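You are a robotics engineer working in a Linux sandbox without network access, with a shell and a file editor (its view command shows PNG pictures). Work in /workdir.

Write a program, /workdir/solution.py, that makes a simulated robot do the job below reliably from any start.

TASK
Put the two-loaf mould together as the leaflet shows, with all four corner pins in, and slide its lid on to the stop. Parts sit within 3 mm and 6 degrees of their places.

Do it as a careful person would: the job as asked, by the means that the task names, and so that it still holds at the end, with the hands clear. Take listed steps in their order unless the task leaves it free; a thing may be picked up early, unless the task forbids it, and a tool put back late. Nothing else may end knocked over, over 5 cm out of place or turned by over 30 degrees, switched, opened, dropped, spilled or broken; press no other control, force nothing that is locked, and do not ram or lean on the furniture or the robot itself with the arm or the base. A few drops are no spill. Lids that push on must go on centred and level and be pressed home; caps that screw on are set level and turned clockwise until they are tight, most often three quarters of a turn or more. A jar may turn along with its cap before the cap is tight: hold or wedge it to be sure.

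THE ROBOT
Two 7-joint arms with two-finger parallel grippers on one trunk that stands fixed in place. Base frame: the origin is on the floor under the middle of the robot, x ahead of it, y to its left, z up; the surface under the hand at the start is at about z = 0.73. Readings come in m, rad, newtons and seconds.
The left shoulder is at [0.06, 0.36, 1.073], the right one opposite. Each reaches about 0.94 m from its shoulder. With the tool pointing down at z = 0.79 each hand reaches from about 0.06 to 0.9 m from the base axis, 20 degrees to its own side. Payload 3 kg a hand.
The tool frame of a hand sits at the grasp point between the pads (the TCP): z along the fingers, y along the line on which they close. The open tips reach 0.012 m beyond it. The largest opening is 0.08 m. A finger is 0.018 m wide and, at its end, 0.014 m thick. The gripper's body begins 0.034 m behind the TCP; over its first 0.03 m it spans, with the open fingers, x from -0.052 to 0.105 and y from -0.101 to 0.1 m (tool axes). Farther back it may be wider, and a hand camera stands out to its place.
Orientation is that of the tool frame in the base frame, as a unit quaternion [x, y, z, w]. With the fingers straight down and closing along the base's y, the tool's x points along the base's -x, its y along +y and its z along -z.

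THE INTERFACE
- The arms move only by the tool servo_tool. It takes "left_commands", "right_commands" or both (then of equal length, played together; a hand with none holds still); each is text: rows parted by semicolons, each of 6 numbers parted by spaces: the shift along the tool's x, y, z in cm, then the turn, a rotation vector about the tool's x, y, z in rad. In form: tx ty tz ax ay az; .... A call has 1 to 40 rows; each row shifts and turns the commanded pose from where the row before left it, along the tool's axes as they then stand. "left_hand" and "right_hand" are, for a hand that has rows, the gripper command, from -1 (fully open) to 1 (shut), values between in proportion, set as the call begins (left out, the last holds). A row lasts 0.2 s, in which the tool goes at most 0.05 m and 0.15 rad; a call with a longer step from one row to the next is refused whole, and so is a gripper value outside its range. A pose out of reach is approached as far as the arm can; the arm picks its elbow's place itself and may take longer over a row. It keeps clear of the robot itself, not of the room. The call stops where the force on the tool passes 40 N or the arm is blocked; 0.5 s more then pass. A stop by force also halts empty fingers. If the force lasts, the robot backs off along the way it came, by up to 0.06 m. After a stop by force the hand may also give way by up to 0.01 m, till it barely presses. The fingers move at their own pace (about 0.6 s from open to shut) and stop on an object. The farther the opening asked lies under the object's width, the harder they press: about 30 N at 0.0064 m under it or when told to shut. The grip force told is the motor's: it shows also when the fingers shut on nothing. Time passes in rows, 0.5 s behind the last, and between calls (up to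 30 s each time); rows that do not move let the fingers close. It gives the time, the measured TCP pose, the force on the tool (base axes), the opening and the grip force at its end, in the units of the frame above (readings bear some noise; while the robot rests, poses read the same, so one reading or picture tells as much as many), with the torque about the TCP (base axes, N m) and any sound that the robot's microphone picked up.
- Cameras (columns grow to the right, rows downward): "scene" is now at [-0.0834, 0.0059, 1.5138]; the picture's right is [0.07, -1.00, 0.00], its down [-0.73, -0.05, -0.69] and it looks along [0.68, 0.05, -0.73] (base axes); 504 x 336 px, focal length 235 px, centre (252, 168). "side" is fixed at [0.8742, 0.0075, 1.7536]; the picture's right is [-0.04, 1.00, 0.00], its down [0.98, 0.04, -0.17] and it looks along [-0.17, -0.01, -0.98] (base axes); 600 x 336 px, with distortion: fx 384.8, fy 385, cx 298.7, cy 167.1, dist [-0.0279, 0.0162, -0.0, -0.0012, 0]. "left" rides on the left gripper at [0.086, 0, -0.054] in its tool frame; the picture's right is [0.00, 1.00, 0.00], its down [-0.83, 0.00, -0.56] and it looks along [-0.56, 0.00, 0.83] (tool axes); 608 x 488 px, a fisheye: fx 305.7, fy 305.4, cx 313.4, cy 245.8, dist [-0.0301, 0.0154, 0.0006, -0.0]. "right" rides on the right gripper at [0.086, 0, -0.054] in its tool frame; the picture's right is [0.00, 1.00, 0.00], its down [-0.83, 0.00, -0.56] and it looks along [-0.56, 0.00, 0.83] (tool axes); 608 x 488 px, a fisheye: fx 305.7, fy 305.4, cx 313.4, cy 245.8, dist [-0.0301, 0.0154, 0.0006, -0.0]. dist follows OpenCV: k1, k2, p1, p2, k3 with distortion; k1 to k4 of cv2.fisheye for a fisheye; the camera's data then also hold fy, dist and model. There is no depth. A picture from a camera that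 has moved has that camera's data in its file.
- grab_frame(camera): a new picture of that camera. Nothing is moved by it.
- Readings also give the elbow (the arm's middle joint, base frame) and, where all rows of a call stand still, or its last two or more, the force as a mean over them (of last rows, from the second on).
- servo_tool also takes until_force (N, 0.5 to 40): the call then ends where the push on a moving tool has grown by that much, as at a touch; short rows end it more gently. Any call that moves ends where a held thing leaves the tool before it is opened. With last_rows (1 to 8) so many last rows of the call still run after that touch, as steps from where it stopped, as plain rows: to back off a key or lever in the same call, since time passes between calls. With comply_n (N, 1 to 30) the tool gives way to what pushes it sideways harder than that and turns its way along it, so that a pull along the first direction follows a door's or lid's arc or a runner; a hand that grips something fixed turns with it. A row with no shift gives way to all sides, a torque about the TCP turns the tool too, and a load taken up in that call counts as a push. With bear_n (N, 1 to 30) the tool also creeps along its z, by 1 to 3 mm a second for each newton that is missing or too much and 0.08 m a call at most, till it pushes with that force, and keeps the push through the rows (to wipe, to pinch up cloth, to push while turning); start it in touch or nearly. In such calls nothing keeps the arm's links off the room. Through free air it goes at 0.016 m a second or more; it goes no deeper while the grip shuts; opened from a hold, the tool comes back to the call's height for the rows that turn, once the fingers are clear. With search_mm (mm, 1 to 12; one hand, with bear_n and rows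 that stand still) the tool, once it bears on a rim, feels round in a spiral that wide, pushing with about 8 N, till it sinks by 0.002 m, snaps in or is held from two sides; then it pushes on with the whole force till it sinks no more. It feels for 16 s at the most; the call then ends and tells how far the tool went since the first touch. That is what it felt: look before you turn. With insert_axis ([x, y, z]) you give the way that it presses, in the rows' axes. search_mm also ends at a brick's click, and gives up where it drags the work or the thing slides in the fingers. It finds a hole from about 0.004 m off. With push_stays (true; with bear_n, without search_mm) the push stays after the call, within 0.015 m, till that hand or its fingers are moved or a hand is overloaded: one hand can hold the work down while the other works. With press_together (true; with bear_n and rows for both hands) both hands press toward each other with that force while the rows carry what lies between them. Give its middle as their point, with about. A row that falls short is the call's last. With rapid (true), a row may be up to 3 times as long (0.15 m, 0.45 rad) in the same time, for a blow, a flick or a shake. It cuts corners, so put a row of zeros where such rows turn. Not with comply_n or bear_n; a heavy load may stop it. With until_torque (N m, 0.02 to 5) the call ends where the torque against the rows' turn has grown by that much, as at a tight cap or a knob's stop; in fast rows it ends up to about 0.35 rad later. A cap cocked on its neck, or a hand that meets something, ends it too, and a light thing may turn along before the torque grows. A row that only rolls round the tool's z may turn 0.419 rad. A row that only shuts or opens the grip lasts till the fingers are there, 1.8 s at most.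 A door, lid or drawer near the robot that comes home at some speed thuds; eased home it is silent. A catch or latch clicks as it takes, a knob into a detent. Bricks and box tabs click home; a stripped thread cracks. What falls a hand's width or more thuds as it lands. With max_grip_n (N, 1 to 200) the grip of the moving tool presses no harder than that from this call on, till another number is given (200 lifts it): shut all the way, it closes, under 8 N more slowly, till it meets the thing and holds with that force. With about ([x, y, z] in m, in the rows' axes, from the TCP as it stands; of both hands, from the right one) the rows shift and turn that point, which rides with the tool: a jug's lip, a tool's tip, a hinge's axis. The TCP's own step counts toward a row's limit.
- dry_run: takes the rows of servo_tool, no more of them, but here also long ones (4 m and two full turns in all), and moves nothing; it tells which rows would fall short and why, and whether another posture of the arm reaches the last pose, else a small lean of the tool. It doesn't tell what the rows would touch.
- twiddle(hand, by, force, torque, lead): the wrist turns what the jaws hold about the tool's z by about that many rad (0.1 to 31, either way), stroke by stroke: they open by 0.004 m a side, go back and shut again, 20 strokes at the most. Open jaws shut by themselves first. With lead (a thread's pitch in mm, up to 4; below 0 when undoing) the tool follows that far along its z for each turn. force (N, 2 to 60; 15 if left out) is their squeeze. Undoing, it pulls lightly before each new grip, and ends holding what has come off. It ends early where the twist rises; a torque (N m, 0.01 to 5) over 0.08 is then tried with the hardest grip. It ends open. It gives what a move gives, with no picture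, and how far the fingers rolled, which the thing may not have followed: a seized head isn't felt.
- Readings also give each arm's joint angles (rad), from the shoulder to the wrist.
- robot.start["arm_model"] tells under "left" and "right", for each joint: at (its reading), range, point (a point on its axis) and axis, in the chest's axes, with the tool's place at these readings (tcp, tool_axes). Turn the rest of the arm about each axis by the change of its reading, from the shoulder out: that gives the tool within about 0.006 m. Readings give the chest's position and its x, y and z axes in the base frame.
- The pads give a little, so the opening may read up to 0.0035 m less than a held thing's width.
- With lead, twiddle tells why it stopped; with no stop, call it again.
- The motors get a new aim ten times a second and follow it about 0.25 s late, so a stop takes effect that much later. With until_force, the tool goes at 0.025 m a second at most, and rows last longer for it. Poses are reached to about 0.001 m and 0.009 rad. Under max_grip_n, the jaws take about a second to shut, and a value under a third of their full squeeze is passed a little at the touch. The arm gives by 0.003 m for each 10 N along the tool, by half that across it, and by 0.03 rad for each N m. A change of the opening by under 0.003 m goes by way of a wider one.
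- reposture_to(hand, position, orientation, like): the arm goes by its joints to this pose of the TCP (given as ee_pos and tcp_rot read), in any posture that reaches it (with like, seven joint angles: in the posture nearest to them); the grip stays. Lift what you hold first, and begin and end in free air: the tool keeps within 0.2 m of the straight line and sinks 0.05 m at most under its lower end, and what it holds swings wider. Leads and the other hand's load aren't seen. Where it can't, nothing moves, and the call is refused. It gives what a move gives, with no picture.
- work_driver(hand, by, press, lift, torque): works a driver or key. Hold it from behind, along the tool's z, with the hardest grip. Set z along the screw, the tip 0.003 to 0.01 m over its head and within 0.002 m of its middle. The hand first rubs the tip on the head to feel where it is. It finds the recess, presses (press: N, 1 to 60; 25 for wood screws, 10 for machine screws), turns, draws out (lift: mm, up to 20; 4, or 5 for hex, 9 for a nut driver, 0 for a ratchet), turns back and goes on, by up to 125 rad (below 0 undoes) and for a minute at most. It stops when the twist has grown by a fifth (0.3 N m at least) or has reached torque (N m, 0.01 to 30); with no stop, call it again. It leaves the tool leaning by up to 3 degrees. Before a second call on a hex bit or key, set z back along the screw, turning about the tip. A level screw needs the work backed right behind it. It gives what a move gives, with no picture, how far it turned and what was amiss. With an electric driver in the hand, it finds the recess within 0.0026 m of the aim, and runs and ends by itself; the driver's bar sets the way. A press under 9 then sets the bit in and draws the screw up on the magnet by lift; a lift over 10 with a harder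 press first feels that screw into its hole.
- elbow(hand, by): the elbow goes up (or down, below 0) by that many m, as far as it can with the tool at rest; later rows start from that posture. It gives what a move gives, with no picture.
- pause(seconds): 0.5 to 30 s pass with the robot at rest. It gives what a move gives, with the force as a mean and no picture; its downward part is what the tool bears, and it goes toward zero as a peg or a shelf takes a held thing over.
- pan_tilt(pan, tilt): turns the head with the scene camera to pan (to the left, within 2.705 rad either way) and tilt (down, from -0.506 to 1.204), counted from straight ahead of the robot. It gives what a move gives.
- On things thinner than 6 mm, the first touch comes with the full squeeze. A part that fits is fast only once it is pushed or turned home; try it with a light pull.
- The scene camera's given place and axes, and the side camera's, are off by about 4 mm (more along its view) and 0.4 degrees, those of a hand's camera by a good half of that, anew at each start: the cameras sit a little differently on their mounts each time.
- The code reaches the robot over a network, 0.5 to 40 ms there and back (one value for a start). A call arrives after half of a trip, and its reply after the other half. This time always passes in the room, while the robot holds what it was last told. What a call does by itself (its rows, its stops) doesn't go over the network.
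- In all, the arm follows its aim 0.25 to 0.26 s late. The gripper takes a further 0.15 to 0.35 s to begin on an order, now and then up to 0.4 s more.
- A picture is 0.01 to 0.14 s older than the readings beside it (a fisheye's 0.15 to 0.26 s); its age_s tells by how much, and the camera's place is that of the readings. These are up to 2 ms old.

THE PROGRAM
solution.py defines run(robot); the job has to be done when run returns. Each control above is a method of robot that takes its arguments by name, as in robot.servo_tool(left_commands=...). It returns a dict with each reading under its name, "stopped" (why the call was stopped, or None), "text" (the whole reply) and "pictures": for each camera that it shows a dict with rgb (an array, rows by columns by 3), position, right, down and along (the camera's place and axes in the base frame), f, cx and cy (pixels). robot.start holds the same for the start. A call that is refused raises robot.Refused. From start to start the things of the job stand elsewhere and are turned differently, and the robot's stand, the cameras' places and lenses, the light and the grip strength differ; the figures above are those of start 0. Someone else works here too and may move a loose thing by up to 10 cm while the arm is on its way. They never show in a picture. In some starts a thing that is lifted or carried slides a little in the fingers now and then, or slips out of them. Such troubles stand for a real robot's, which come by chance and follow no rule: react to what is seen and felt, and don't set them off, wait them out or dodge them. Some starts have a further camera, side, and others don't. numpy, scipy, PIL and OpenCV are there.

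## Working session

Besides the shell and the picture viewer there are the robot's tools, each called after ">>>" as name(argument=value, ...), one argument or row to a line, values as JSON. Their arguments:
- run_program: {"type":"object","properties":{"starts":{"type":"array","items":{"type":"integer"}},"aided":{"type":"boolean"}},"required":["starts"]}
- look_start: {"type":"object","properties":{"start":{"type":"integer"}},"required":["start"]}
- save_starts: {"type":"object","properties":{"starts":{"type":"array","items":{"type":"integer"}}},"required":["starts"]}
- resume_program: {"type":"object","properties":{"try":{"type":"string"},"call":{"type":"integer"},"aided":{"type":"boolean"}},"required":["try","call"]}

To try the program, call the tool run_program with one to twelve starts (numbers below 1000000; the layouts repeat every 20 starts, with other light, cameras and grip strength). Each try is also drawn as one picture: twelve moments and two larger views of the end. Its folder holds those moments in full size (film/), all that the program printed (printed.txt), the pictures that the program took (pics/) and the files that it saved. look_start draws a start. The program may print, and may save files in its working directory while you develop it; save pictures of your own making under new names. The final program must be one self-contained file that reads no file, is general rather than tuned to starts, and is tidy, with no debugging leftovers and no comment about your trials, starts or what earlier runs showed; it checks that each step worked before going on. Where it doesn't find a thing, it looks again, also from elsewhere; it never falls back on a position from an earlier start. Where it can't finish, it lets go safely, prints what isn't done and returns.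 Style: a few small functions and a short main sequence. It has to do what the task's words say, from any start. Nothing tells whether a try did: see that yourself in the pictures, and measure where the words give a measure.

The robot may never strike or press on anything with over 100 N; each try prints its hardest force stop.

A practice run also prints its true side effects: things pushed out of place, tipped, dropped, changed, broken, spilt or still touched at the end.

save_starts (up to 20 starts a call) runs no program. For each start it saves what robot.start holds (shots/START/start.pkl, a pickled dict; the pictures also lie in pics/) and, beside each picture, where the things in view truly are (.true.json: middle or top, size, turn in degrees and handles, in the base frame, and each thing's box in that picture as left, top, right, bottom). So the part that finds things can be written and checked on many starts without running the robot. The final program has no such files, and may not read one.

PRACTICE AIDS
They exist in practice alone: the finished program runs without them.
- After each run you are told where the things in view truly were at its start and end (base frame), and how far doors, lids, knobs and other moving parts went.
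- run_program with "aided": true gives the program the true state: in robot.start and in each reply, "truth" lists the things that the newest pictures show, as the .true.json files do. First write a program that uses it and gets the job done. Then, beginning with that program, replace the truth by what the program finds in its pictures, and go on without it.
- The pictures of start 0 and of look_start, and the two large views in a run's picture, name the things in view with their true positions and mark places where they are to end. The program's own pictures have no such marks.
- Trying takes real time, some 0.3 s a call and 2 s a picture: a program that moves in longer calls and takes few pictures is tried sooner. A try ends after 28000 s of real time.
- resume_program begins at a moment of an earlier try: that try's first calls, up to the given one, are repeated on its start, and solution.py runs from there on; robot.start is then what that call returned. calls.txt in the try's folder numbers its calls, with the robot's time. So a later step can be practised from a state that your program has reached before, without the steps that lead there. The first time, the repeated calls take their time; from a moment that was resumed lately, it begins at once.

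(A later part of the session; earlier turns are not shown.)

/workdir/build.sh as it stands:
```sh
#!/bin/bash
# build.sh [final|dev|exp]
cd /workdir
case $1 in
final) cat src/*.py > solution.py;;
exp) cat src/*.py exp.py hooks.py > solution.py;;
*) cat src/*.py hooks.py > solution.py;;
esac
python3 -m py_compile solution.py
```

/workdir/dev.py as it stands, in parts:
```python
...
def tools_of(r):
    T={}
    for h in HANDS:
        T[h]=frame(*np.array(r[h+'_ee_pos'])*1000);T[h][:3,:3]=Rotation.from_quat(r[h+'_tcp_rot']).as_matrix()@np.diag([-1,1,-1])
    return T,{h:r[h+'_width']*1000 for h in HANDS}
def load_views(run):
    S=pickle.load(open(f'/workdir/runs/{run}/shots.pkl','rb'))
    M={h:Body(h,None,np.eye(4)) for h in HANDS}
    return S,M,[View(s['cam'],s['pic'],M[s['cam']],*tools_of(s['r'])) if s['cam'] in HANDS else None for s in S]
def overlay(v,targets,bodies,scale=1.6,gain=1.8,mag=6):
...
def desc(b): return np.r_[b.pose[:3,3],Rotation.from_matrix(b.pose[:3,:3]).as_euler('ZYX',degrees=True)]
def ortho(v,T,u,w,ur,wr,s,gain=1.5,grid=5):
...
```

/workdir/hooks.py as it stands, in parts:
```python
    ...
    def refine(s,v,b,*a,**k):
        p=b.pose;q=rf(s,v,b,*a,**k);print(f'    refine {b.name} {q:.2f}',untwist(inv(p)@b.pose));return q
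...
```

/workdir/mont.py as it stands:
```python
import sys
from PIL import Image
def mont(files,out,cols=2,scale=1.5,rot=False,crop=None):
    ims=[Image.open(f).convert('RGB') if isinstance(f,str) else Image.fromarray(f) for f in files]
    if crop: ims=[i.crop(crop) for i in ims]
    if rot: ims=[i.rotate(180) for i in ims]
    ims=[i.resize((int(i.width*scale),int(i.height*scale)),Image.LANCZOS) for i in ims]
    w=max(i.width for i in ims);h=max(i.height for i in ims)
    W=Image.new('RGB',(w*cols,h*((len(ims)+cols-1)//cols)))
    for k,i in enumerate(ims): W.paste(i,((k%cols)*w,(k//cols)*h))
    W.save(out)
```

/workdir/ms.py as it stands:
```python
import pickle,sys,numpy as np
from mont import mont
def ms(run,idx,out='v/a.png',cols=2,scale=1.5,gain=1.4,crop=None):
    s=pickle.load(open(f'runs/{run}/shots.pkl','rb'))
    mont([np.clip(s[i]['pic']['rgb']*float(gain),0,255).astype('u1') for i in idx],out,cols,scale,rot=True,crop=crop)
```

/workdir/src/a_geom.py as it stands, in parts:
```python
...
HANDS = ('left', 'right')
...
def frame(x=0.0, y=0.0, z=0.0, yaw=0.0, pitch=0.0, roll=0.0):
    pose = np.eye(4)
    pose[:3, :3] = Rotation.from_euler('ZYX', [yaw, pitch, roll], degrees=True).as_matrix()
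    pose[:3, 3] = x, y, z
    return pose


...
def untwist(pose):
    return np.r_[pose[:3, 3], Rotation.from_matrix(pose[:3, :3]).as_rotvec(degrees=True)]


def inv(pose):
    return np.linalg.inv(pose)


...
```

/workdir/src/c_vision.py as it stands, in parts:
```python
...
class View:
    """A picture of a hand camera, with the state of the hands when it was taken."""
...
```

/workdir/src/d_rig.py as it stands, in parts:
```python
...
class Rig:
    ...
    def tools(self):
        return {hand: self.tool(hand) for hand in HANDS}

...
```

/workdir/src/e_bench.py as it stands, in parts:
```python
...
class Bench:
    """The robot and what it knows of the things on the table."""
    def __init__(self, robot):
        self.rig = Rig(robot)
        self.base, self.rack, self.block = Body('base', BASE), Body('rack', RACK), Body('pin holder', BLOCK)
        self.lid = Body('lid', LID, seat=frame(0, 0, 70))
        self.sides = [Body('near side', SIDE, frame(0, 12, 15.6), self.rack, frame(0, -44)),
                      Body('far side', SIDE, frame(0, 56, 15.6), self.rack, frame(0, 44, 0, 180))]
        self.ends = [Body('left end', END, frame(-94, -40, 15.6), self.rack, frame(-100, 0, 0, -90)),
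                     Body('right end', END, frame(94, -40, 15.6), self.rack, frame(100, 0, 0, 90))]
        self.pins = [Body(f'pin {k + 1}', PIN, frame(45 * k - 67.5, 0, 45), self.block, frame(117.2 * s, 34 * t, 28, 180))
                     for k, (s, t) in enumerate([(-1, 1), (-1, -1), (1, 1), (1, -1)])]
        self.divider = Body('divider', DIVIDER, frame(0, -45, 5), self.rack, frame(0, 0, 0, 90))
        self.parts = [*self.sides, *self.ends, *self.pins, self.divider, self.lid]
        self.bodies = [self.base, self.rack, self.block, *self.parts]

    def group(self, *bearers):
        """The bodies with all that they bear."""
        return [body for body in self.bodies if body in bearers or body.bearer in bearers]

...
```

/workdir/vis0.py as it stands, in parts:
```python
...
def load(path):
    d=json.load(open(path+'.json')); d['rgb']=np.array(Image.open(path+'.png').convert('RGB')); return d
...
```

```bash
cd /workdir; cat > p.sh <<'E'
#!/bin/bash
# p.sh run [grep]
grep -v '^\.\.\.\|^$' runs/$1*/printed.txt | cut -c1-210
E
chmod +x p.sh; ./p.sh 008
```

```text
  #1 t2 l [469.8 400.3 989.8 -0.1 -0.0 -0.1] e[-0.2 0.3 -0.2|-0.1 -0.0 -0.1] F[-0.4 0.5 -0.7] T[0.02 0.05 -0.01] w79.8 
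  #2 t3 r [689.3 -150.2 990.5 -0.1 0.1 -0.1] e[-0.7 -0.2 0.5|-0.1 0.1 -0.1] F[-1.0 -0.1 0.0] T[0.03 0.01 0.02] w80.1 
  shot 0 right
    refine base 0.72 [-2.84 -5.36 -0.27 -0.01 -0.    0.3 ]
    refine lid 0.89 [-0.41 -3.1  -0.33 -0.   -0.   -0.04]
    refine pin holder 0.79 [-3.29  2.15 -0.24 -0.   -0.   -0.19]
calibration 0.9582210242587601 [ 0.18  1.02 -2.9  -0.42 -0.07 -0.05]
  #5 t8 r [720.6 -149.4 898.5 90.2 -0.2 -0.0] e[0.6 0.6 -1.5|0.2 -0.2 -0.0] F[0.1 0.1 0.2] T[-0.01 0.04 0.01] w80.1 
  shot 1 right
calibration 0.9059259259259259 [-1.74  1.3  -2.36 -0.47 -0.03  0.01]
  #8 t14 r [700.7 -149.2 880.1 180.1 0.2 -0.1] e[0.7 0.8 0.1|0.1 0.2 -0.1] F[0.5 -0.3 0.8] T[0.00 0.04 -0.01] w80.1 
  shot 2 right
calibration 0.9079229122055674 [-1.67  1.79 -2.15 -0.39 -0.01 -0.02]
  #11 t23 r [739.0 -100.5 860.0 -0.1 0.2 -0.0] e[-1.0 -0.5 0.0|-0.1 0.2 -0.0] F[-0.8 -0.3 0.4] T[0.00 -0.03 -0.03] w80.1 
  shot 3 right
calibration 0.9142059058260176 [-1.25  1.77 -2.   -0.38 -0.16  0.19]
  #14 t29 r [469.0 -420.0 989.5 0.1 0.1 0.1] e[-1.0 0.0 -0.5|0.1 0.1 0.1] F[-0.3 0.3 0.7] T[0.00 -0.03 0.00] w80.1 
  #15 t32 l [690.3 99.1 990.4 0.0 0.1 0.1] e[0.3 -0.9 0.4|0.0 0.1 0.1] F[0.6 -0.4 0.2] T[-0.05 0.02 0.01] w79.8 
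  shot 4 left
    refine rack 0.84 [ 4.06 -1.2  -0.64  0.02  0.01 -0.38]
calibration 0.8551263001485884 [ 0.32  0.5  -1.73  0.06 -0.17 -0.09]
  #18 t37 l [720.1 60.9 919.0 -90.1 0.2 -0.1] e[0.1 0.9 -1.0|-0.1 0.2 -0.1] F[0.6 -0.4 -0.4] T[-0.03 0.00 0.02] w79.8 
  shot 5 left
calibration 0.8393413440142412 [ 1.83 -2.27 -3.58  0.07 -0.15 -0.09]
  #21 t43 l [679.5 59.4 900.6 -179.7 0.2 0.0] e[-0.5 -0.6 0.6|0.3 0.2 0.0] F[0.0 0.3 0.1] T[-0.01 0.04 -0.02] w79.8 
  shot 6 left
calibration 0.8530066815144766 [ 1.41 -2.06 -3.52  0.09 -0.12  0.02]
  #24 t52 l [700.3 60.2 890.0 0.3 0.1 -0.2] e[0.3 0.2 0.0|0.3 0.1 -0.2] F[0.5 -0.3 0.8] T[0.00 0.00 0.00] w79.8 
  shot 7 left
calibration 0.8645131303741576 [ 0.83 -2.34 -3.47  0.08  0.08 -0.3 ]
  #27 t59 l [469.4 400.7 989.8 0.2 0.0 -0.2] e[-0.6 0.7 -0.2|0.2 0.0 -0.2] F[0.4 -0.1 0.0] T[0.00 0.02 0.00] w79.8 
  #28 t63 l [627.0 -112.0 813.9 2.1 -14.0 -0.0] e[-1.2 -0.4 -1.1|0.0 -0.0 -0.0] F[0.1 0.4 -0.1] T[-0.04 0.00 0.02] w79.8 
  shot 8 left
    refine lid 0.88 [-0.76 -0.82 -0.26 -0.02 -0.    0.05]
  #31 t66 l [627.3 -110.0 793.2 2.0 -14.0 -0.0] e[-0.0 0.9 -1.5|-0.1 -0.0 -0.0] F[-0.8 1.0 1.0] T[0.00 0.01 -0.03] w61.9 
  #32 t68 l [626.5 -111.6 755.5 2.1 -14.0 -0.0] e[-0.8 -0.7 0.8|-0.0 -0.0 -0.0] F[0.3 0.1 1.9] T[-0.02 0.00 0.03] w61.9 
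  #33 t70 l [626.2 -111.7 755.5 2.0 -14.0 -0.0] e[-1.1 -0.8 0.8|-0.1 -0.0 -0.0] F[-0.3 -1.1 1.9] T[-0.50 -0.22 -0.13] w43.9 
  #34 t72 l [626.9 -111.7 798.7 2.1 -14.0 0.1] e[-0.4 -0.8 -1.0|-0.0 -0.0 0.1] F[0.0 -0.6 -2.6] T[-0.01 -0.03 0.03] w43.9 
  #35 t76 l [660.6 229.8 868.4 0.1 -14.0 0.3] e[0.6 -0.2 1.4|0.1 -0.0 0.3] F[0.5 0.4 -3.0] T[-0.01 -0.04 0.00] w43.9 
  #36 t80 r [806.3 -70.6 816.7 8.1 -15.1 -0.1] e[1.7 -1.1 0.7|-0.2 -0.1 -0.1] F[0.5 -0.1 1.3] T[-0.01 0.01 -0.03] w60.1 
  shot 9 right
    refine base 0.87 [ 0.6  -0.49  0.07 -0.01  0.   -0.4 ]
  #39 t83 r [805.5 -70.3 770.1 8.1 -15.0 -0.3] e[1.3 -0.4 0.0|0.2 0.0 -0.3] F[-1.0 0.5 -0.1] T[0.00 0.00 -0.02] w60.1 
  #40 t85 r [805.3 -70.0 760.2 7.9 -15.1 -0.0] e[1.1 -0.1 6.1|-0.0 -0.1 -0.0] F[-0.1 -0.2 1.0] T[-0.02 0.00 0.03] w60.1 stopped in row 9 (right hand): touch; the commanded pose now lies on the row's lin
  #41 t87 r [791.8 -71.7 758.5 7.8 -15.4 -0.0] e[0.5 0.0 4.3|-0.1 -0.4 -0.0] F[1.9 -0.2 5.9] T[-0.09 -0.02 0.04] w60.1 
  #42 t92 r [590.8 -63.3 758.5 0.0 -15.1 0.0] e[1.8 -0.2 4.4|0.0 -0.1 -0.0] F[4.2 -0.5 7.2] T[-0.12 -0.02 0.01] w60.0 
  #43 t94 r [588.6 -63.8 824.5 0.0 -14.7 0.0] e[-0.4 -0.7 0.4|0.0 0.3 -0.0] F[-0.4 0.3 -0.3] T[0.02 0.00 0.00] w60.0 
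  shot 10 right
    refine base 0.89 [ 2.41 -0.91  0.01 -0.01  0.01 -0.01]
base [ 2.41 -0.91  0.01 -0.01  0.01 -0.01]
  #46 t99 r [469.0 -419.9 990.6 0.2 0.1 0.1] e[-1.0 0.1 0.6|0.2 0.1 0.1] F[-0.2 0.3 0.3] T[-0.02 0.01 -0.02] w60.0 
  #47 t103 l [762.4 -64.7 773.7 0.1 -14.0 0.3] e[0.4 -1.6 -1.3|0.1 -0.0 0.3] F[-0.2 -0.9 -3.6] T[-0.04 -0.02 0.00] w43.9 
  #48 t105 l [762.7 -63.3 755.6 0.2 -14.0 -0.0] e[0.7 -0.2 5.6|0.2 -0.0 -0.0] F[0.1 -0.5 -2.3] T[-0.18 -0.06 -0.03] w43.9 stopped in row 7 (left hand): touch; the commanded pose now lies on the row's line
  #49 t108 l [762.7 -63.4 755.6 0.2 -14.0 -0.0] e[0.0 -0.1 0.0|0.0 0.0 0.0] F[0.0 -1.0 1.2] T[0.00 -0.01 0.00] w61.7 
  #50 t109 l [762.2 -62.8 815.0 0.2 -14.0 -0.0] e[-0.5 0.5 -0.6|0.0 0.0 0.0] F[0.4 0.0 0.0] T[0.02 0.00 0.01] w61.7 
  #51 t111 l [762.2 -62.9 815.3 0.2 -14.0 -0.0] e[-0.5 0.4 -0.3|0.0 -0.0 0.0] F[-0.3 0.2 -0.5] T[-0.01 -0.01 0.01] w80.1 
== near side
  #52 t114 l [736.8 197.7 861.5 -6.5 0.2 -0.2] e[-0.0 0.8 0.9|-0.4 0.2 -0.2] F[-1.0 -0.3 0.7] T[0.00 -0.05 0.01] w80.1 
  shot 11 left
    refine rack 0.75 [0.64 0.25 0.31 0.01 0.01 0.05]
    refine near side 0.77 [-0.07  0.19  0.68  0.2   0.33 -0.09]
  #55 t118 l [737.9 196.7 841.4 -6.2 0.5 0.4] e[0.2 -0.3 -0.2|-0.0 0.1 0.2] F[-0.7 0.7 -0.7] T[0.01 0.03 -0.02] w32.5 
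  #56 t120 l [738.4 197.0 808.6 -6.2 0.4 0.4] e[0.7 -0.0 7.0|-0.0 0.0 0.2] F[1.1 -1.2 -0.1] T[0.01 0.03 0.02] w32.2 stopped in row 8 (left hand): touch; the commanded pose now lies on the row's line
Traceback (most recent call last):
  File "solution.py", line 667, in run
    try: _run(_Count(robot))
         ~~~~^^^^^^^^^^^^^^^
  File "solution.py", line 599, in run
    install(bench, 'left', side, frame(0, 2.5, 55, yaw), 32, 9, [frame(0, 0, 18)])
    ~~~~~~~^^^^^^^^^^^^^^^^^^^^^^^^^^^^^^^^^^^^^^^^^^^^^^^^^^^^^^^^^^^^^^^^^^^^^^^
  File "solution.py", line 539, in install
    pick(bench, hand, part, grasp, opening, width)
    ~~~~^^^^^^^^^^^^^^^^^^^^^^^^^^^^^^^^^^^^^^^^^^
  File "solution.py", line 502, in pick
    raise Trouble(f'the fingers met something on their way to the {part.name}')
<run_path>.Trouble: the fingers met something on their way to the near side
```

```bash
cd /workdir; python3 - <<'E'
s=open('src/e_bench.py').read()
s=s.replace("frame(0, 12, 15.6), self.rack, frame(0, -44))","frame(0, 56, 15.6), self.rack, frame(0, -44))").replace("frame(0, 56, 15.6), self.rack, frame(0, 44, 0, 180))","frame(0, 12, 15.6), self.rack, frame(0, 44, 0, 180))")
open('src/e_bench.py','w').write(s)
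s=open('src/f_job.py').read()
s=s.replace("frame(0, 2.5, 55, yaw), 32, 9","frame(0, 2.5, 55, yaw), 30, 9")
open('src/f_job.py','w').write(s)
E
./build.sh dev
```

```text
(no output)
```

>>> run_program(
  starts=[0],
  aided=true,
)

```text
start 0: the program crashed; ended at 212 s after 105 calls; force stops 0; side effects: none; picture: runs/009_start0/film.png
truly, at the start (base frame, m): black mould base middle [0.834, -0.066, 0.738], turned -82.0 degrees; black sliding lid middle [0.628, -0.111, 0.747], turned -88.0 degrees; long mould side middle [0.738, 0.199, 0.776], turned -6.0 degrees; short mould end middle [0.637, 0.14, 0.775], turned -6.0 degrees; long mould side middle [0.743, 0.243, 0.776], turned -6.0 degrees; short mould end middle [0.824, 0.119, 0.775], turned -6.0 degrees; copper divider middle [0.731, 0.138, 0.769], turned -6.0 degrees; brass corner pin middle [0.703, -0.278, 0.771], turned -89.0 degrees; brass corner pin middle [0.748, -0.277, 0.771], turned -89.0 degrees; brass corner pin middle [0.793, -0.276, 0.771], turned -89.0 degrees; brass corner pin middle [0.838, -0.275, 0.771], turned -89.0 degrees; pin holder middle [0.771, -0.277, 0.752], turned 1.0 degrees; red press bar middle [0.75, 0.338, 0.76], turned 0.0 degrees; slotted holder middle [0.736, 0.182, 0.745], turned -6.0 degrees; white nozzle middle [0.657, 0.48, 0.75], turned -90.0 degrees; grey clamp plate middle [0.75, 0.406, 0.76], turned 0.0 degrees
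truly, at the end (base frame, m): black mould base middle [0.631, -0.065, 0.738], turned -90.0 degrees; black sliding lid middle [0.762, -0.063, 0.747], turned -90.0 degrees; long mould side middle [0.67, -0.065, 0.776], turned 90.0 degrees; short mould end middle [0.632, 0.048, 0.775], turned 180.0 degrees; long mould side middle [0.592, -0.065, 0.776], turned -90.0 degrees; short mould end middle [0.824, 0.119, 0.775], turned -6.0 degrees; copper divider middle [0.731, 0.138, 0.769], turned -6.0 degrees; brass corner pin middle [0.703, -0.278, 0.771], turned -89.0 degrees; brass corner pin middle [0.748, -0.277, 0.771], turned -89.0 degrees; brass corner pin middle [0.793, -0.276, 0.771], turned -89.0 degrees; brass corner pin middle [0.838, -0.275, 0.771], turned -89.0 degrees; slotted holder middle [0.736, 0.182, 0.745], turned -6.0 degrees; red press bar middle [0.75, 0.338, 0.76], turned 0.0 degrees; pin holder middle [0.771, -0.277, 0.752], turned 1.0 degrees; grey clamp plate middle [0.75, 0.406, 0.76], turned 0.0 degrees; ribbed drying board middle [0.75, 0.44, 0.742], turned -90.0 degrees
...................................................................................................................................................................................................................................................................................................................................................................................................................................................................................................................................................................................................................................................................................................................................................................................................................................................................................................................................................................................................................................................................................................................................................................................................................................................................................................................................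..................................................................................................................................................................................................................................
Traceback (most recent call last):
  File "solution.py", line 667, in run
    try: _run(_Count(robot))
         ~~~~^^^^^^^^^^^^^^^
  File "solution.py", line 601, in run
    install(bench, 'left', end, frame(x, 0, 57, 180), 20, 4,
    ~~~~~~~^^^^^^^^^^^^^^^^^^^^^^^^^^^^^^^^^^^^^^^^^^^^^^^^^
  File "solution.py", line 544, in install
    view = locate(bench, hand, base)
  File "solution.py", line 484, in locate
    raise Trouble(f'the {thing.name} was not found')
<run_path>.Trouble: the base was not found
```

```bash
cd /workdir; ./p.sh 009 | sed -n '/== near side/,/Traceback/p' | sed 's/; the commanded.*//'; python3 -c "
from ms import ms
ms('009_start0',[11,12,13,14,15,16,17,18,19],'v/a.png',cols=3,scale=1,gain=1.5)
"
```

```text
== near side
  #52 t116 l [741.1 241.5 861.2 -6.1 0.5 -0.1] e[0.4 0.6 0.6|-0.2 0.5 -0.1] F[-1.2 0.3 0.5] T[0.01 -0.03 -0.01] w80.3 
  shot 11 left
    refine rack 0.73 [ 1.54 -0.4  -0.1   0.02 -0.    0.01]
    refine near side 0.69 [-0.14 -0.08  0.67 -0.12  0.24 -0.03]
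  #55 t119 l [742.2 240.2 841.5 -6.1 0.2 -0.0] e[-0.1 -0.1 0.3|-0.2 -0.0 0.1] F[0.2 0.1 0.2] T[0.00 0.02 0.00] w30.5 
  #56 t122 l [742.6 240.4 801.4 -6.1 0.2 -0.0] e[0.3 0.1 0.2|-0.2 -0.0 0.1] F[0.8 0.7 -0.2] T[0.01 0.00 -0.02] w30.5 
  #57 t124 l [742.6 240.5 801.4 -6.1 0.6 -0.0] e[0.3 0.2 0.2|-0.2 0.3 0.1] F[-0.4 0.4 0.4] T[-0.02 -0.29 -0.01] w9.0 
  #58 t126 l [743.0 240.4 846.0 -6.1 0.7 -0.2] e[0.7 0.1 -0.2|-0.2 0.4 -0.0] F[-0.2 0.4 -2.9] T[0.03 0.02 -0.02] w9.0 
  #59 t130 l [589.6 -65.2 827.8 -90.5 -0.2 0.0] e[0.3 0.1 0.6|0.1 -0.2 0.0] F[-0.6 -0.7 -2.0] T[-0.02 -0.01 -0.01] w9.0 
  shot 12 left
    refine base 0.84 [-0.7  -0.08 -0.11 -0.    0.    0.76]
    refine near side 0.41 [ 0.4  -0.17  0.53  0.09 -0.18 -0.  ]
  held 0.4084507042253521 [  0.4   -2.67 -54.47   0.09  -0.18  -0.  ] miss [ 0.13  0.09  9.13 -0.06 -0.19 -0.66]
  #62 t132 l [589.2 -65.0 818.6 -90.0 0.1 -0.1] e[-0.3 -0.1 0.0|-0.2 -0.1 0.0] F[0.0 0.2 -2.0] T[-0.02 0.00 0.02] w9.0 
  #63 t134 l [589.8 -65.0 801.6 -90.1 0.4 -0.1] e[0.3 -0.1 5.0|-0.3 0.2 0.0] F[0.0 0.3 -1.4] T[-0.04 -0.03 0.02] w9.0 stopped in row 6 (left hand): touch
  seated [-0.16  0.32  1.03  0.02  0.21 -0.25]
  #64 t136 l [589.8 -65.0 801.6 -90.1 0.4 -0.1] e[0.0 0.0 0.0|0.0 0.0 0.0] F[-0.4 -1.3 0.5] T[0.00 -0.02 0.00] w29.8 
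  #65 t138 l [589.4 -64.5 860.5 -90.1 0.4 -0.1] e[-0.4 0.5 -1.1|0.0 0.0 0.0] F[0.8 0.5 0.7] T[0.03 -0.01 0.00] w29.8 
  #66 t141 l [589.4 -64.6 861.0 -90.1 0.4 -0.1] e[-0.4 0.4 -0.6|0.0 0.0 0.0] F[1.0 -0.1 0.2] T[-0.03 0.02 -0.01] w79.8 
  shot 13 left
    refine base 0.75 [-0.12 -0.03  0.16  0.01  0.01  0.25]
    refine near side 0.71 [-0.12 -0.16  0.19 -0.12  0.48  0.12]
  check 0.7142857142857143 [-0.27  0.17  1.22 -0.1   0.69 -0.13]
== far side
  #69 t146 l [737.8 197.2 858.3 -185.7 0.0 0.1] e[0.1 0.7 -2.2|0.1 0.0 0.1] F[0.5 0.2 0.5] T[0.02 -0.03 -0.01] w79.8 
  shot 14 left
    refine rack 0.82 [-0.11 -0.1   0.39  0.02 -0.01 -0.06]
    refine far side 0.80 [ 0.12  0.01  0.54  0.06 -0.25  0.09]
  #72 t150 l [736.9 197.1 841.0 -186.0 0.3 -0.0] e[-0.5 0.7 -0.4|-0.1 0.1 0.1] F[-0.3 0.0 0.3] T[-0.02 0.02 -0.01] w30.2 
  #73 t152 l [736.5 197.1 800.3 -186.0 0.3 -0.0] e[-0.9 0.7 -1.1|-0.1 0.1 0.1] F[0.3 0.0 -0.6] T[0.01 -0.03 -0.02] w30.2 
  #74 t154 l [736.6 197.1 800.4 -186.0 0.5 -0.0] e[-0.8 0.7 -1.0|-0.1 0.2 0.1] F[-1.6 0.1 0.1] T[0.00 -0.26 0.02] w8.8 
  #75 t156 l [737.1 197.0 846.3 -185.8 0.2 -0.0] e[-0.3 0.6 -0.1|0.0 -0.0 0.1] F[0.3 0.2 -2.8] T[-0.01 0.01 -0.01] w8.8 
  #76 t160 l [672.1 -64.2 828.5 -89.8 -0.1 0.1] e[-0.1 0.4 1.2|-0.3 -0.1 0.1] F[0.2 -0.2 -2.5] T[0.02 0.00 0.01] w8.8 
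  shot 15 left
    refine base 0.55 [ 1.06  0.89 -0.1  -0.   -0.01 -0.81]
    refine far side 0.79 [ 1.32  0.08  1.52 -0.07 -0.02  0.37]
  held 0.7941176470588235 [  -1.32    2.42  -53.48   -0.03    0.11 -179.63] miss [-3.64 -1.29  9.46  0.07  0.    1.49]
  #79 t163 l [673.2 -67.4 817.9 -90.9 -0.0 -0.2] e[-0.0 0.2 0.3|-0.1 0.0 -0.1] F[-0.1 -0.4 -2.0] T[0.01 0.05 0.04] w8.8 
  shot 16 left
    refine base 0.54 [-0.02 -0.92 -0.61  0.   -0.01  0.27]
    refine far side 0.85 [-0.08 -0.09  0.12  0.06 -0.06  0.13]
  held 0.8529411764705882 [  -1.23    2.51  -53.36   -0.12    0.01 -179.51] miss [ 0.1   1.24  0.59 -0.16  0.07 -0.27]
  #82 t166 l [672.2 -67.4 817.6 -90.9 -0.0 -0.2] e[0.0 -0.2 0.7|-0.3 0.1 -0.2] F[-0.4 0.2 -2.4] T[-0.01 -0.01 -0.01] w8.8 
  #83 t167 l [673.3 -67.4 807.4 -90.6 -0.5 -0.3] e[1.1 -0.2 12.5|-0.0 -0.4 -0.3] F[-0.3 2.2 -0.8] T[-0.02 0.01 -0.04] w8.8 stopped in row 5 (left hand): touch
  seated [-0.6  -0.85  8.47  0.32  0.41 -0.03]
  #84 t169 l [673.2 -67.5 807.4 -90.6 -0.0 -0.3] e[-0.1 -0.1 0.0|-0.0 0.5 -0.0] F[-0.1 -0.2 0.0] T[-0.03 0.00 0.03] w30.0 
  #85 t171 l [671.3 -68.2 866.5 -90.6 -0.1 -0.2] e[-2.0 -0.8 -0.9|-0.0 0.4 0.1] F[-0.8 0.0 0.0] T[-0.02 0.01 0.02] w30.0 
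  #86 t173 l [671.2 -68.2 867.0 -90.6 -0.1 -0.2] e[-2.1 -0.8 -0.4|-0.0 0.4 0.1] F[-0.2 0.9 0.4] T[0.01 0.03 -0.01] w80.1 
  shot 17 left
    refine base 0.59 [ 0.3  -0.99 -0.7   0.03 -0.02  0.09]
    refine far side 0.61 [ 1.18 -0.21 -1.02 -0.27  0.67  0.02]
  check 0.6148148148148148 [ 0.57 -1.05  7.44  0.05  1.08 -0.01]
== left end
  #89 t179 l [636.8 151.4 863.1 -185.8 0.1 -0.2] e[-1.6 -0.5 0.3|0.1 0.1 -0.2] F[-0.7 -0.1 0.7] T[0.02 -0.03 0.00] w80.1 
  shot 18 left
    refine rack 0.86 [-0.68  0.98 -0.28  0.01 -0.01  0.04]
    refine left end 0.86 [-0.15  0.16 -0.03  0.32  0.16 -0.17]
  #92 t182 l [636.7 152.1 843.3 -186.3 -0.2 -0.8] e[-1.2 -0.6 0.8|-0.2 -0.0 -0.4] F[0.3 0.1 -0.5] T[-0.06 0.05 -0.02] w19.8 
  #93 t184 l [638.3 152.3 802.7 -186.3 -0.2 -0.8] e[0.4 -0.4 0.2|-0.2 -0.0 -0.4] F[0.4 0.4 0.1] T[-0.01 -0.01 -0.02] w19.8 
  #94 t187 l [638.3 152.4 802.8 -186.3 -0.1 -0.3] e[0.4 -0.3 0.3|-0.3 0.0 0.0] F[-0.9 0.5 -0.6] T[0.01 -0.01 0.00] w4.2 
  #95 t188 l [637.7 152.1 848.0 -186.3 -0.1 -0.3] e[-0.2 -0.6 0.5|-0.3 0.0 0.0] F[-0.6 -0.1 -1.1] T[-0.01 0.04 -0.02] w4.2 
  #96 t196 l [630.3 18.4 884.5 14.6 -0.1 0.1] e[0.6 -0.4 -0.3|-0.4 -0.1 0.1] F[-0.4 0.0 -2.6] T[-0.01 -0.03 0.00] w4.2 
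  shot 19 left
    refine base 0.50 [ 0.31  1.41  0.08  0.   -0.    0.81]
    refine left end 0.80 [ 0.53 -0.23  1.1   0.19  0.5   0.11]
  held 0.8018018018018018 [  -0.53    0.23  -55.9     0.78   -0.3  -179.89] miss [-0.82  0.18  8.91 -0.2  -0.7  -0.61]
  #99 t198 l [630.3 18.0 875.7 15.5 0.5 0.1] e[-0.7 -0.4 -0.1|-0.2 -0.0 -0.1] F[0.3 0.0 -1.7] T[-0.03 -0.01 0.01] w4.2 
  #100 t204 l [630.4 32.0 813.2 0.6 0.5 0.2] e[-0.3 -1.1 16.4|-0.1 -0.0 0.1] F[0.3 0.6 2.1] T[0.02 -0.03 0.01] w4.2 stopped in row 27 (left hand): touch
  seated [ 0.32  1.   12.42 -0.06  0.01 -0.09]
  #101 t206 l [630.3 33.2 813.3 0.6 0.5 0.2] e[-0.1 1.2 0.1|0.0 0.0 0.0] F[-0.5 0.1 0.3] T[0.02 0.00 0.00] w20.0 
  #102 t208 l [629.5 33.0 873.5 0.6 0.5 0.2] e[-0.9 1.0 0.3|0.0 0.0 0.0] F[0.3 0.4 -0.8] T[0.00 -0.01 0.00] w20.0 
  #103 t210 l [629.5 33.0 873.3 0.6 0.5 0.2] e[-0.9 1.0 0.1|0.0 0.0 0.0] F[0.7 0.0 0.3] T[-0.03 -0.01 0.01] w80.0 
  shot 20 left
    refine base 0.45 [ 0.09  0.18 -0.03  0.01  0.01 -0.2 ]
    refine base 0.42 [-1.98 -0.16 -0.09  0.01  0.    0.63]
Traceback (most recent call last):
```

View /workdir/v/a.png

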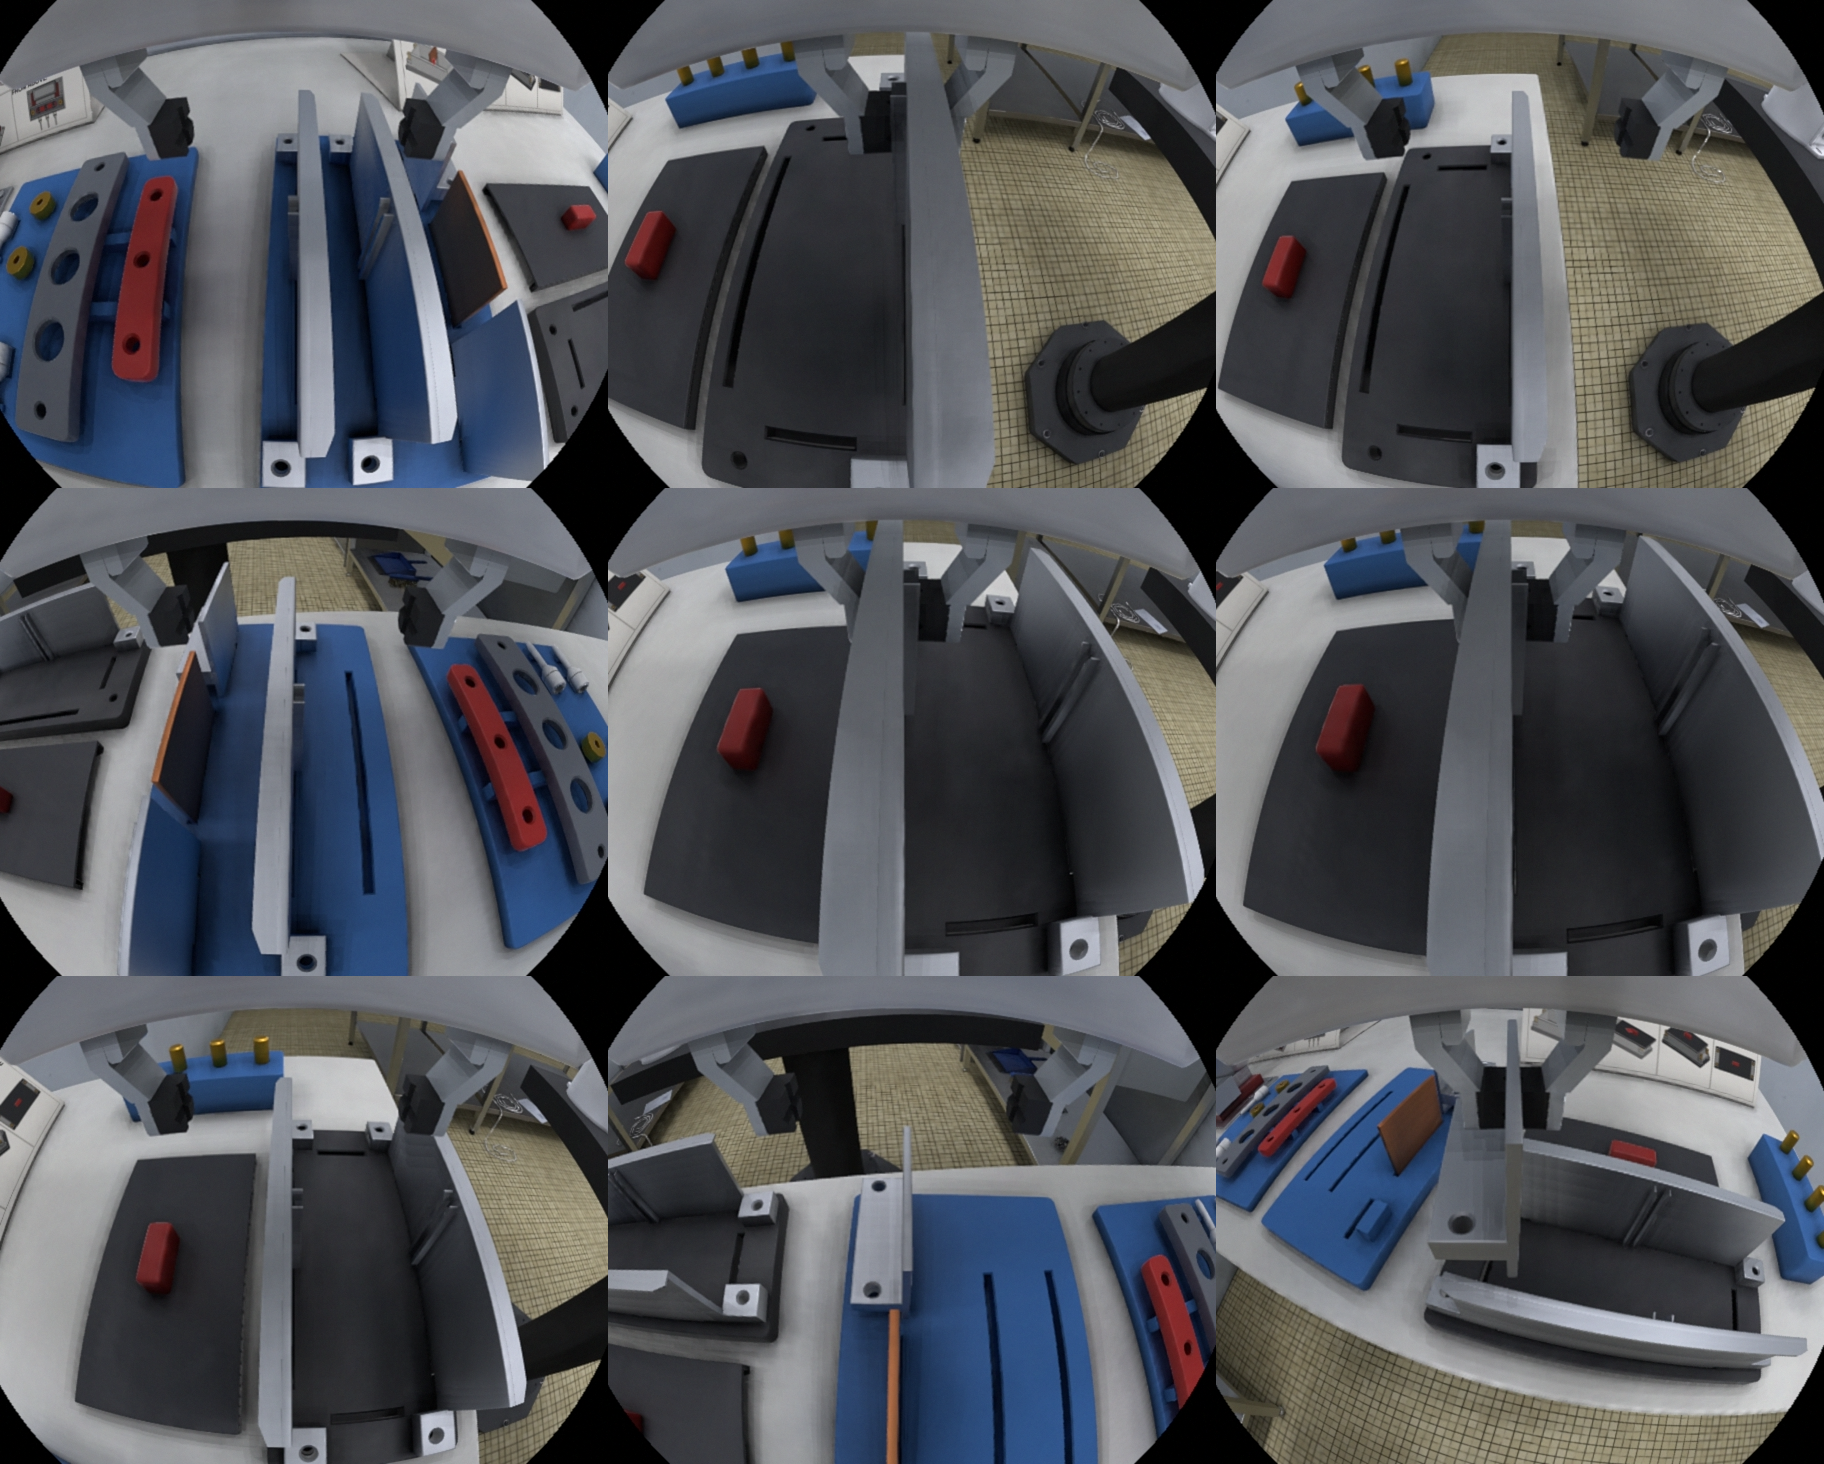

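```bash
cd /workdir; ./p.sh 009 | grep -A3 'shot 9\|shot 10\|calib' | grep -v '#'; cat >> dev.py <<'E'
class _R: 
    def __init__(s,r): s.start=r
def bench_at(S,i):
    """the Bench as it was when shot i was taken, and that view"""
    s=S[i];b=Bench(_R(s['r']));by={x.name:x for x in b.bodies}
    for n,p,br in s['world']: by[n].pose=p;by[n].bearer=by.get(br,br)
    b.rig.mounts[s['cam']].pose=s['mount']
    return b,View(s['cam'],s['pic'],b.rig.mounts[s['cam']],*tools_of(s['r']))
def shots(run): return pickle.load(open(glob.glob(f'/workdir/runs/{run}*/shots.pkl')[0],'rb'))
E
cat > t.py <<'E'
from dev import *
S=shots('009');ims=[]
for i in (10,12,13,15,16,17,18,19,20):
    b,v=bench_at(S,i)
    b.base.pose=frame(631.2,-65.3,746,-90)
    for p in b.parts:
        if p.bearer is b.base: p.pose=p.seat
    t=time.time();q=b.refine(v,b.base);print(i,round(q,2),desc(b.base),round(time.time()-t,2))
    ims.append(overlay(v,b.group(b.base)+[p for p in b.parts if p.bearer in HANDS],b.bodies,1.0))
mont(ims,'v/a.png',3,1,rot=True)
E
python3 t.py
```

```text
calibration 0.9528301886792453 [ 0.19  1.03 -2.9  -0.41 -0.08 -0.06]
  shot 1 right
calibration 0.8953574060427414 [-1.53  1.47 -2.39 -0.46 -0.04  0.  ]
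  shot 2 right
calibration 0.9031399680681214 [-1.63  1.88 -2.25 -0.4   0.   -0.1 ]
  shot 3 right
calibration 0.9099563665212217 [-1.29  1.68 -2.12 -0.42 -0.19  0.29]
  shot 4 left
--
calibration 0.8595839524517088 [ 0.27  0.55 -1.7   0.06 -0.15 -0.08]
  shot 5 left
calibration 0.8412839946500222 [ 1.7  -2.18 -3.52  0.05 -0.12 -0.07]
  shot 6 left
calibration 0.8570063694267516 [ 0.54 -2.14 -3.67  0.09  0.16 -0.34]
  shot 7 left
calibration 0.8639218422889045 [ 0.42 -2.15 -3.47  0.12  0.21 -0.49]
  shot 8 left
--
  shot 9 right
    refine base 0.86 [ 1.39 -1.22  0.23 -0.01  0.   -0.8 ]
--
  shot 10 right
    refine base 0.89 [ 3.49 -1.19  0.21 -0.    0.   -0.6 ]
base [ 3.49 -1.19  0.21 -0.    0.   -0.6 ]
10 0.89 [630.81 -65.73 746.2  -90.6    0.    -0.  ] 0.17
12 0.86 [630.82 -65.03 745.97 -89.82   0.    -0.  ] 0.05
13 0.74 [630.92 -64.75 745.95 -89.79  -0.    -0.01] 0.12
15 0.69 [630.2  -65.91 746.07 -89.74  -0.    -0.  ] 0.1
16 0.64 [630.44 -66.05 746.08 -89.71  -0.01  -0.01] 0.1
17 0.61 [630.82 -65.47 746.45 -89.92   0.02  -0.01] 0.17
18 0.76 [632.88 -65.61 746.31 -89.85   0.    -0.01] 0.13
19 0.73 [631.39 -64.8  746.35 -89.72  -0.01   0.02] 0.17
20 0.67 [631.63 -64.18 745.99 -89.83  -0.02   0.03] 0.22
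```

View /workdir/v/a.png

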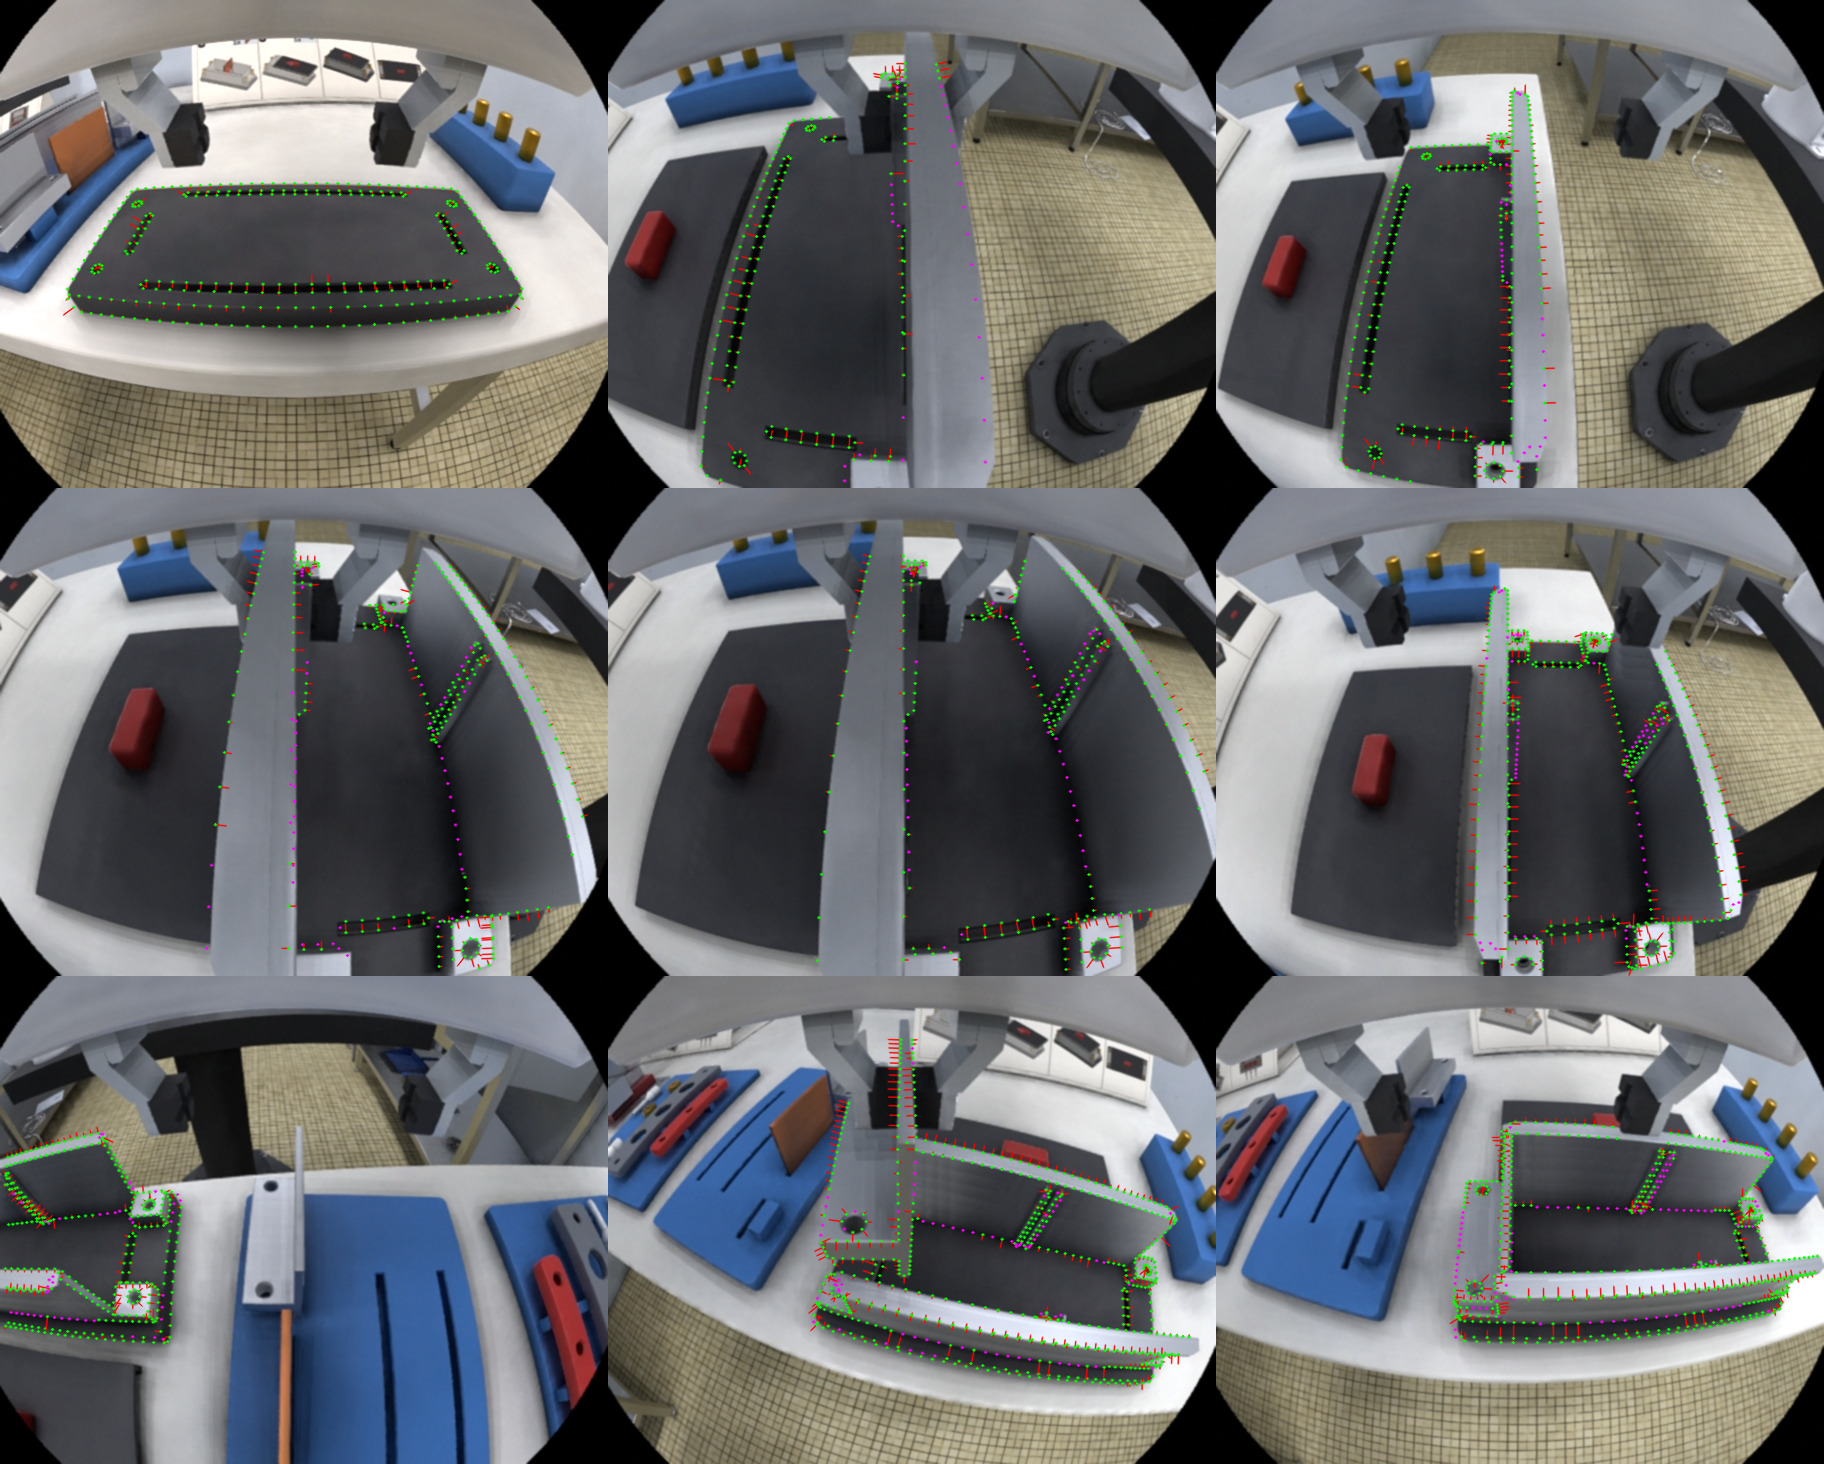

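```bash
cd /workdir; cat > t.py <<'E'
from dev import *
S,M,V=load_views('007_start0')
P,MM=pickle.load(open('s7fit.pkl','rb'))
for h in HANDS: M[h].pose=MM[h]
ims=[]
for i in (0,7,17):
    v=V[i];T=v.tools[v.hand]
    ims+=[ortho(v,T@frame(-9,0,0),(0,1,0),(0,0,1),(25,80),(-22,36),8,2.2),ortho(v,T@frame(-9,0,0),(0,-1,0),(0,0,1),(25,80),(-22,36),8,2.2),ortho(v,T@frame(0,40,0),(1,0,0),(0,0,1),(-25,30),(-22,36),8,2.2),ortho(v,T@frame(0,-40,0),(1,0,0),(0,0,1),(-25,30),(-22,36),8,2.2)]
mont(ims,'v/a.png',4,1)
A=np.array([untwist(inv(v.tools[v.hand])@v.nominal) for v in V]);print(A.mean(0),A.std(0));print(np.mean([inv(v.tools[v.hand])@v.nominal for v in V],0).round(4).tolist())
print(S[0]['r'].keys());print(S[0]['r']['text'][:1500])
E
python3 t.py
```

```text
[-85.76  -0.14  54.3  107.77 107.8   33.15] [0.33 0.33 0.54 0.06 0.05 0.09]
[[-0.0002, 0.8271, 0.5621, -85.7635], [1.0, 0.0003, -0.0001, -0.1426], [-0.0002, 0.5621, -0.8271, 54.3005], [0.0, 0.0, 0.0, 1.0]]
dict_keys(['stopped', 'text', 't', 'left_ee_pos', 'left_tcp_rot', 'left_wrist_force', 'left_mean force', 'left_wrist_torque', 'left_width', 'left_grasp_force', 'left_joint angles', 'left_elbow', 'right_ee_pos', 'right_tcp_rot', 'right_wrist_force', 'right_mean force', 'right_wrist_torque', 'right_width', 'right_grasp_force', 'right_joint angles', 'right_elbow', 'chest position', 'chest axes', 'head pan, tilt', 'truth'])
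t: 3.4
left_ee_pos: [0.4945, 0.2525, 1.064]
left_tcp_rot: [0.001, 1.0, 0.0, 0.0]
left_wrist_force: [-0.2, -0.9, -0.1]
left_mean force: [0.12, -0.16, 0.08]
left_wrist_torque: [-0.03, -0.04, 0.01]
left_width: 0.0798
left_grasp_force: 0.1
left_joint angles: [0.12, -0.293, 0.117, 2.407, 0.04, 1.026, 0.211]
left_elbow: [0.0451, 0.3538, 1.4004]
right_ee_pos: [0.7392, -0.1197, 0.9297]
right_tcp_rot: [0.001, 0.996, -0.001, 0.085]
right_wrist_force: [-1.1, 0.6, 0.4]
right_mean force: [-0.04, 0.05, -0.08]
right_wrist_torque: [-0.01, 0.03, 0.02]
right_width: 0.0801
right_grasp_force: 0.0
right_joint angles: [0.293, 0.599, 0.066, 1.627, -0.14, 0.763, 0.44]
right_elbow: [0.2956, -0.2831, 1.2879]
chest position: [-0.0001, 0.0001, 1.0729]
chest axes: [[1.0, 0.0, 0.0], [0.0, 1.0, 0.0], [0.0, 0.0, 1.0]]
head pan, tilt: [0.072, 0.813]
```

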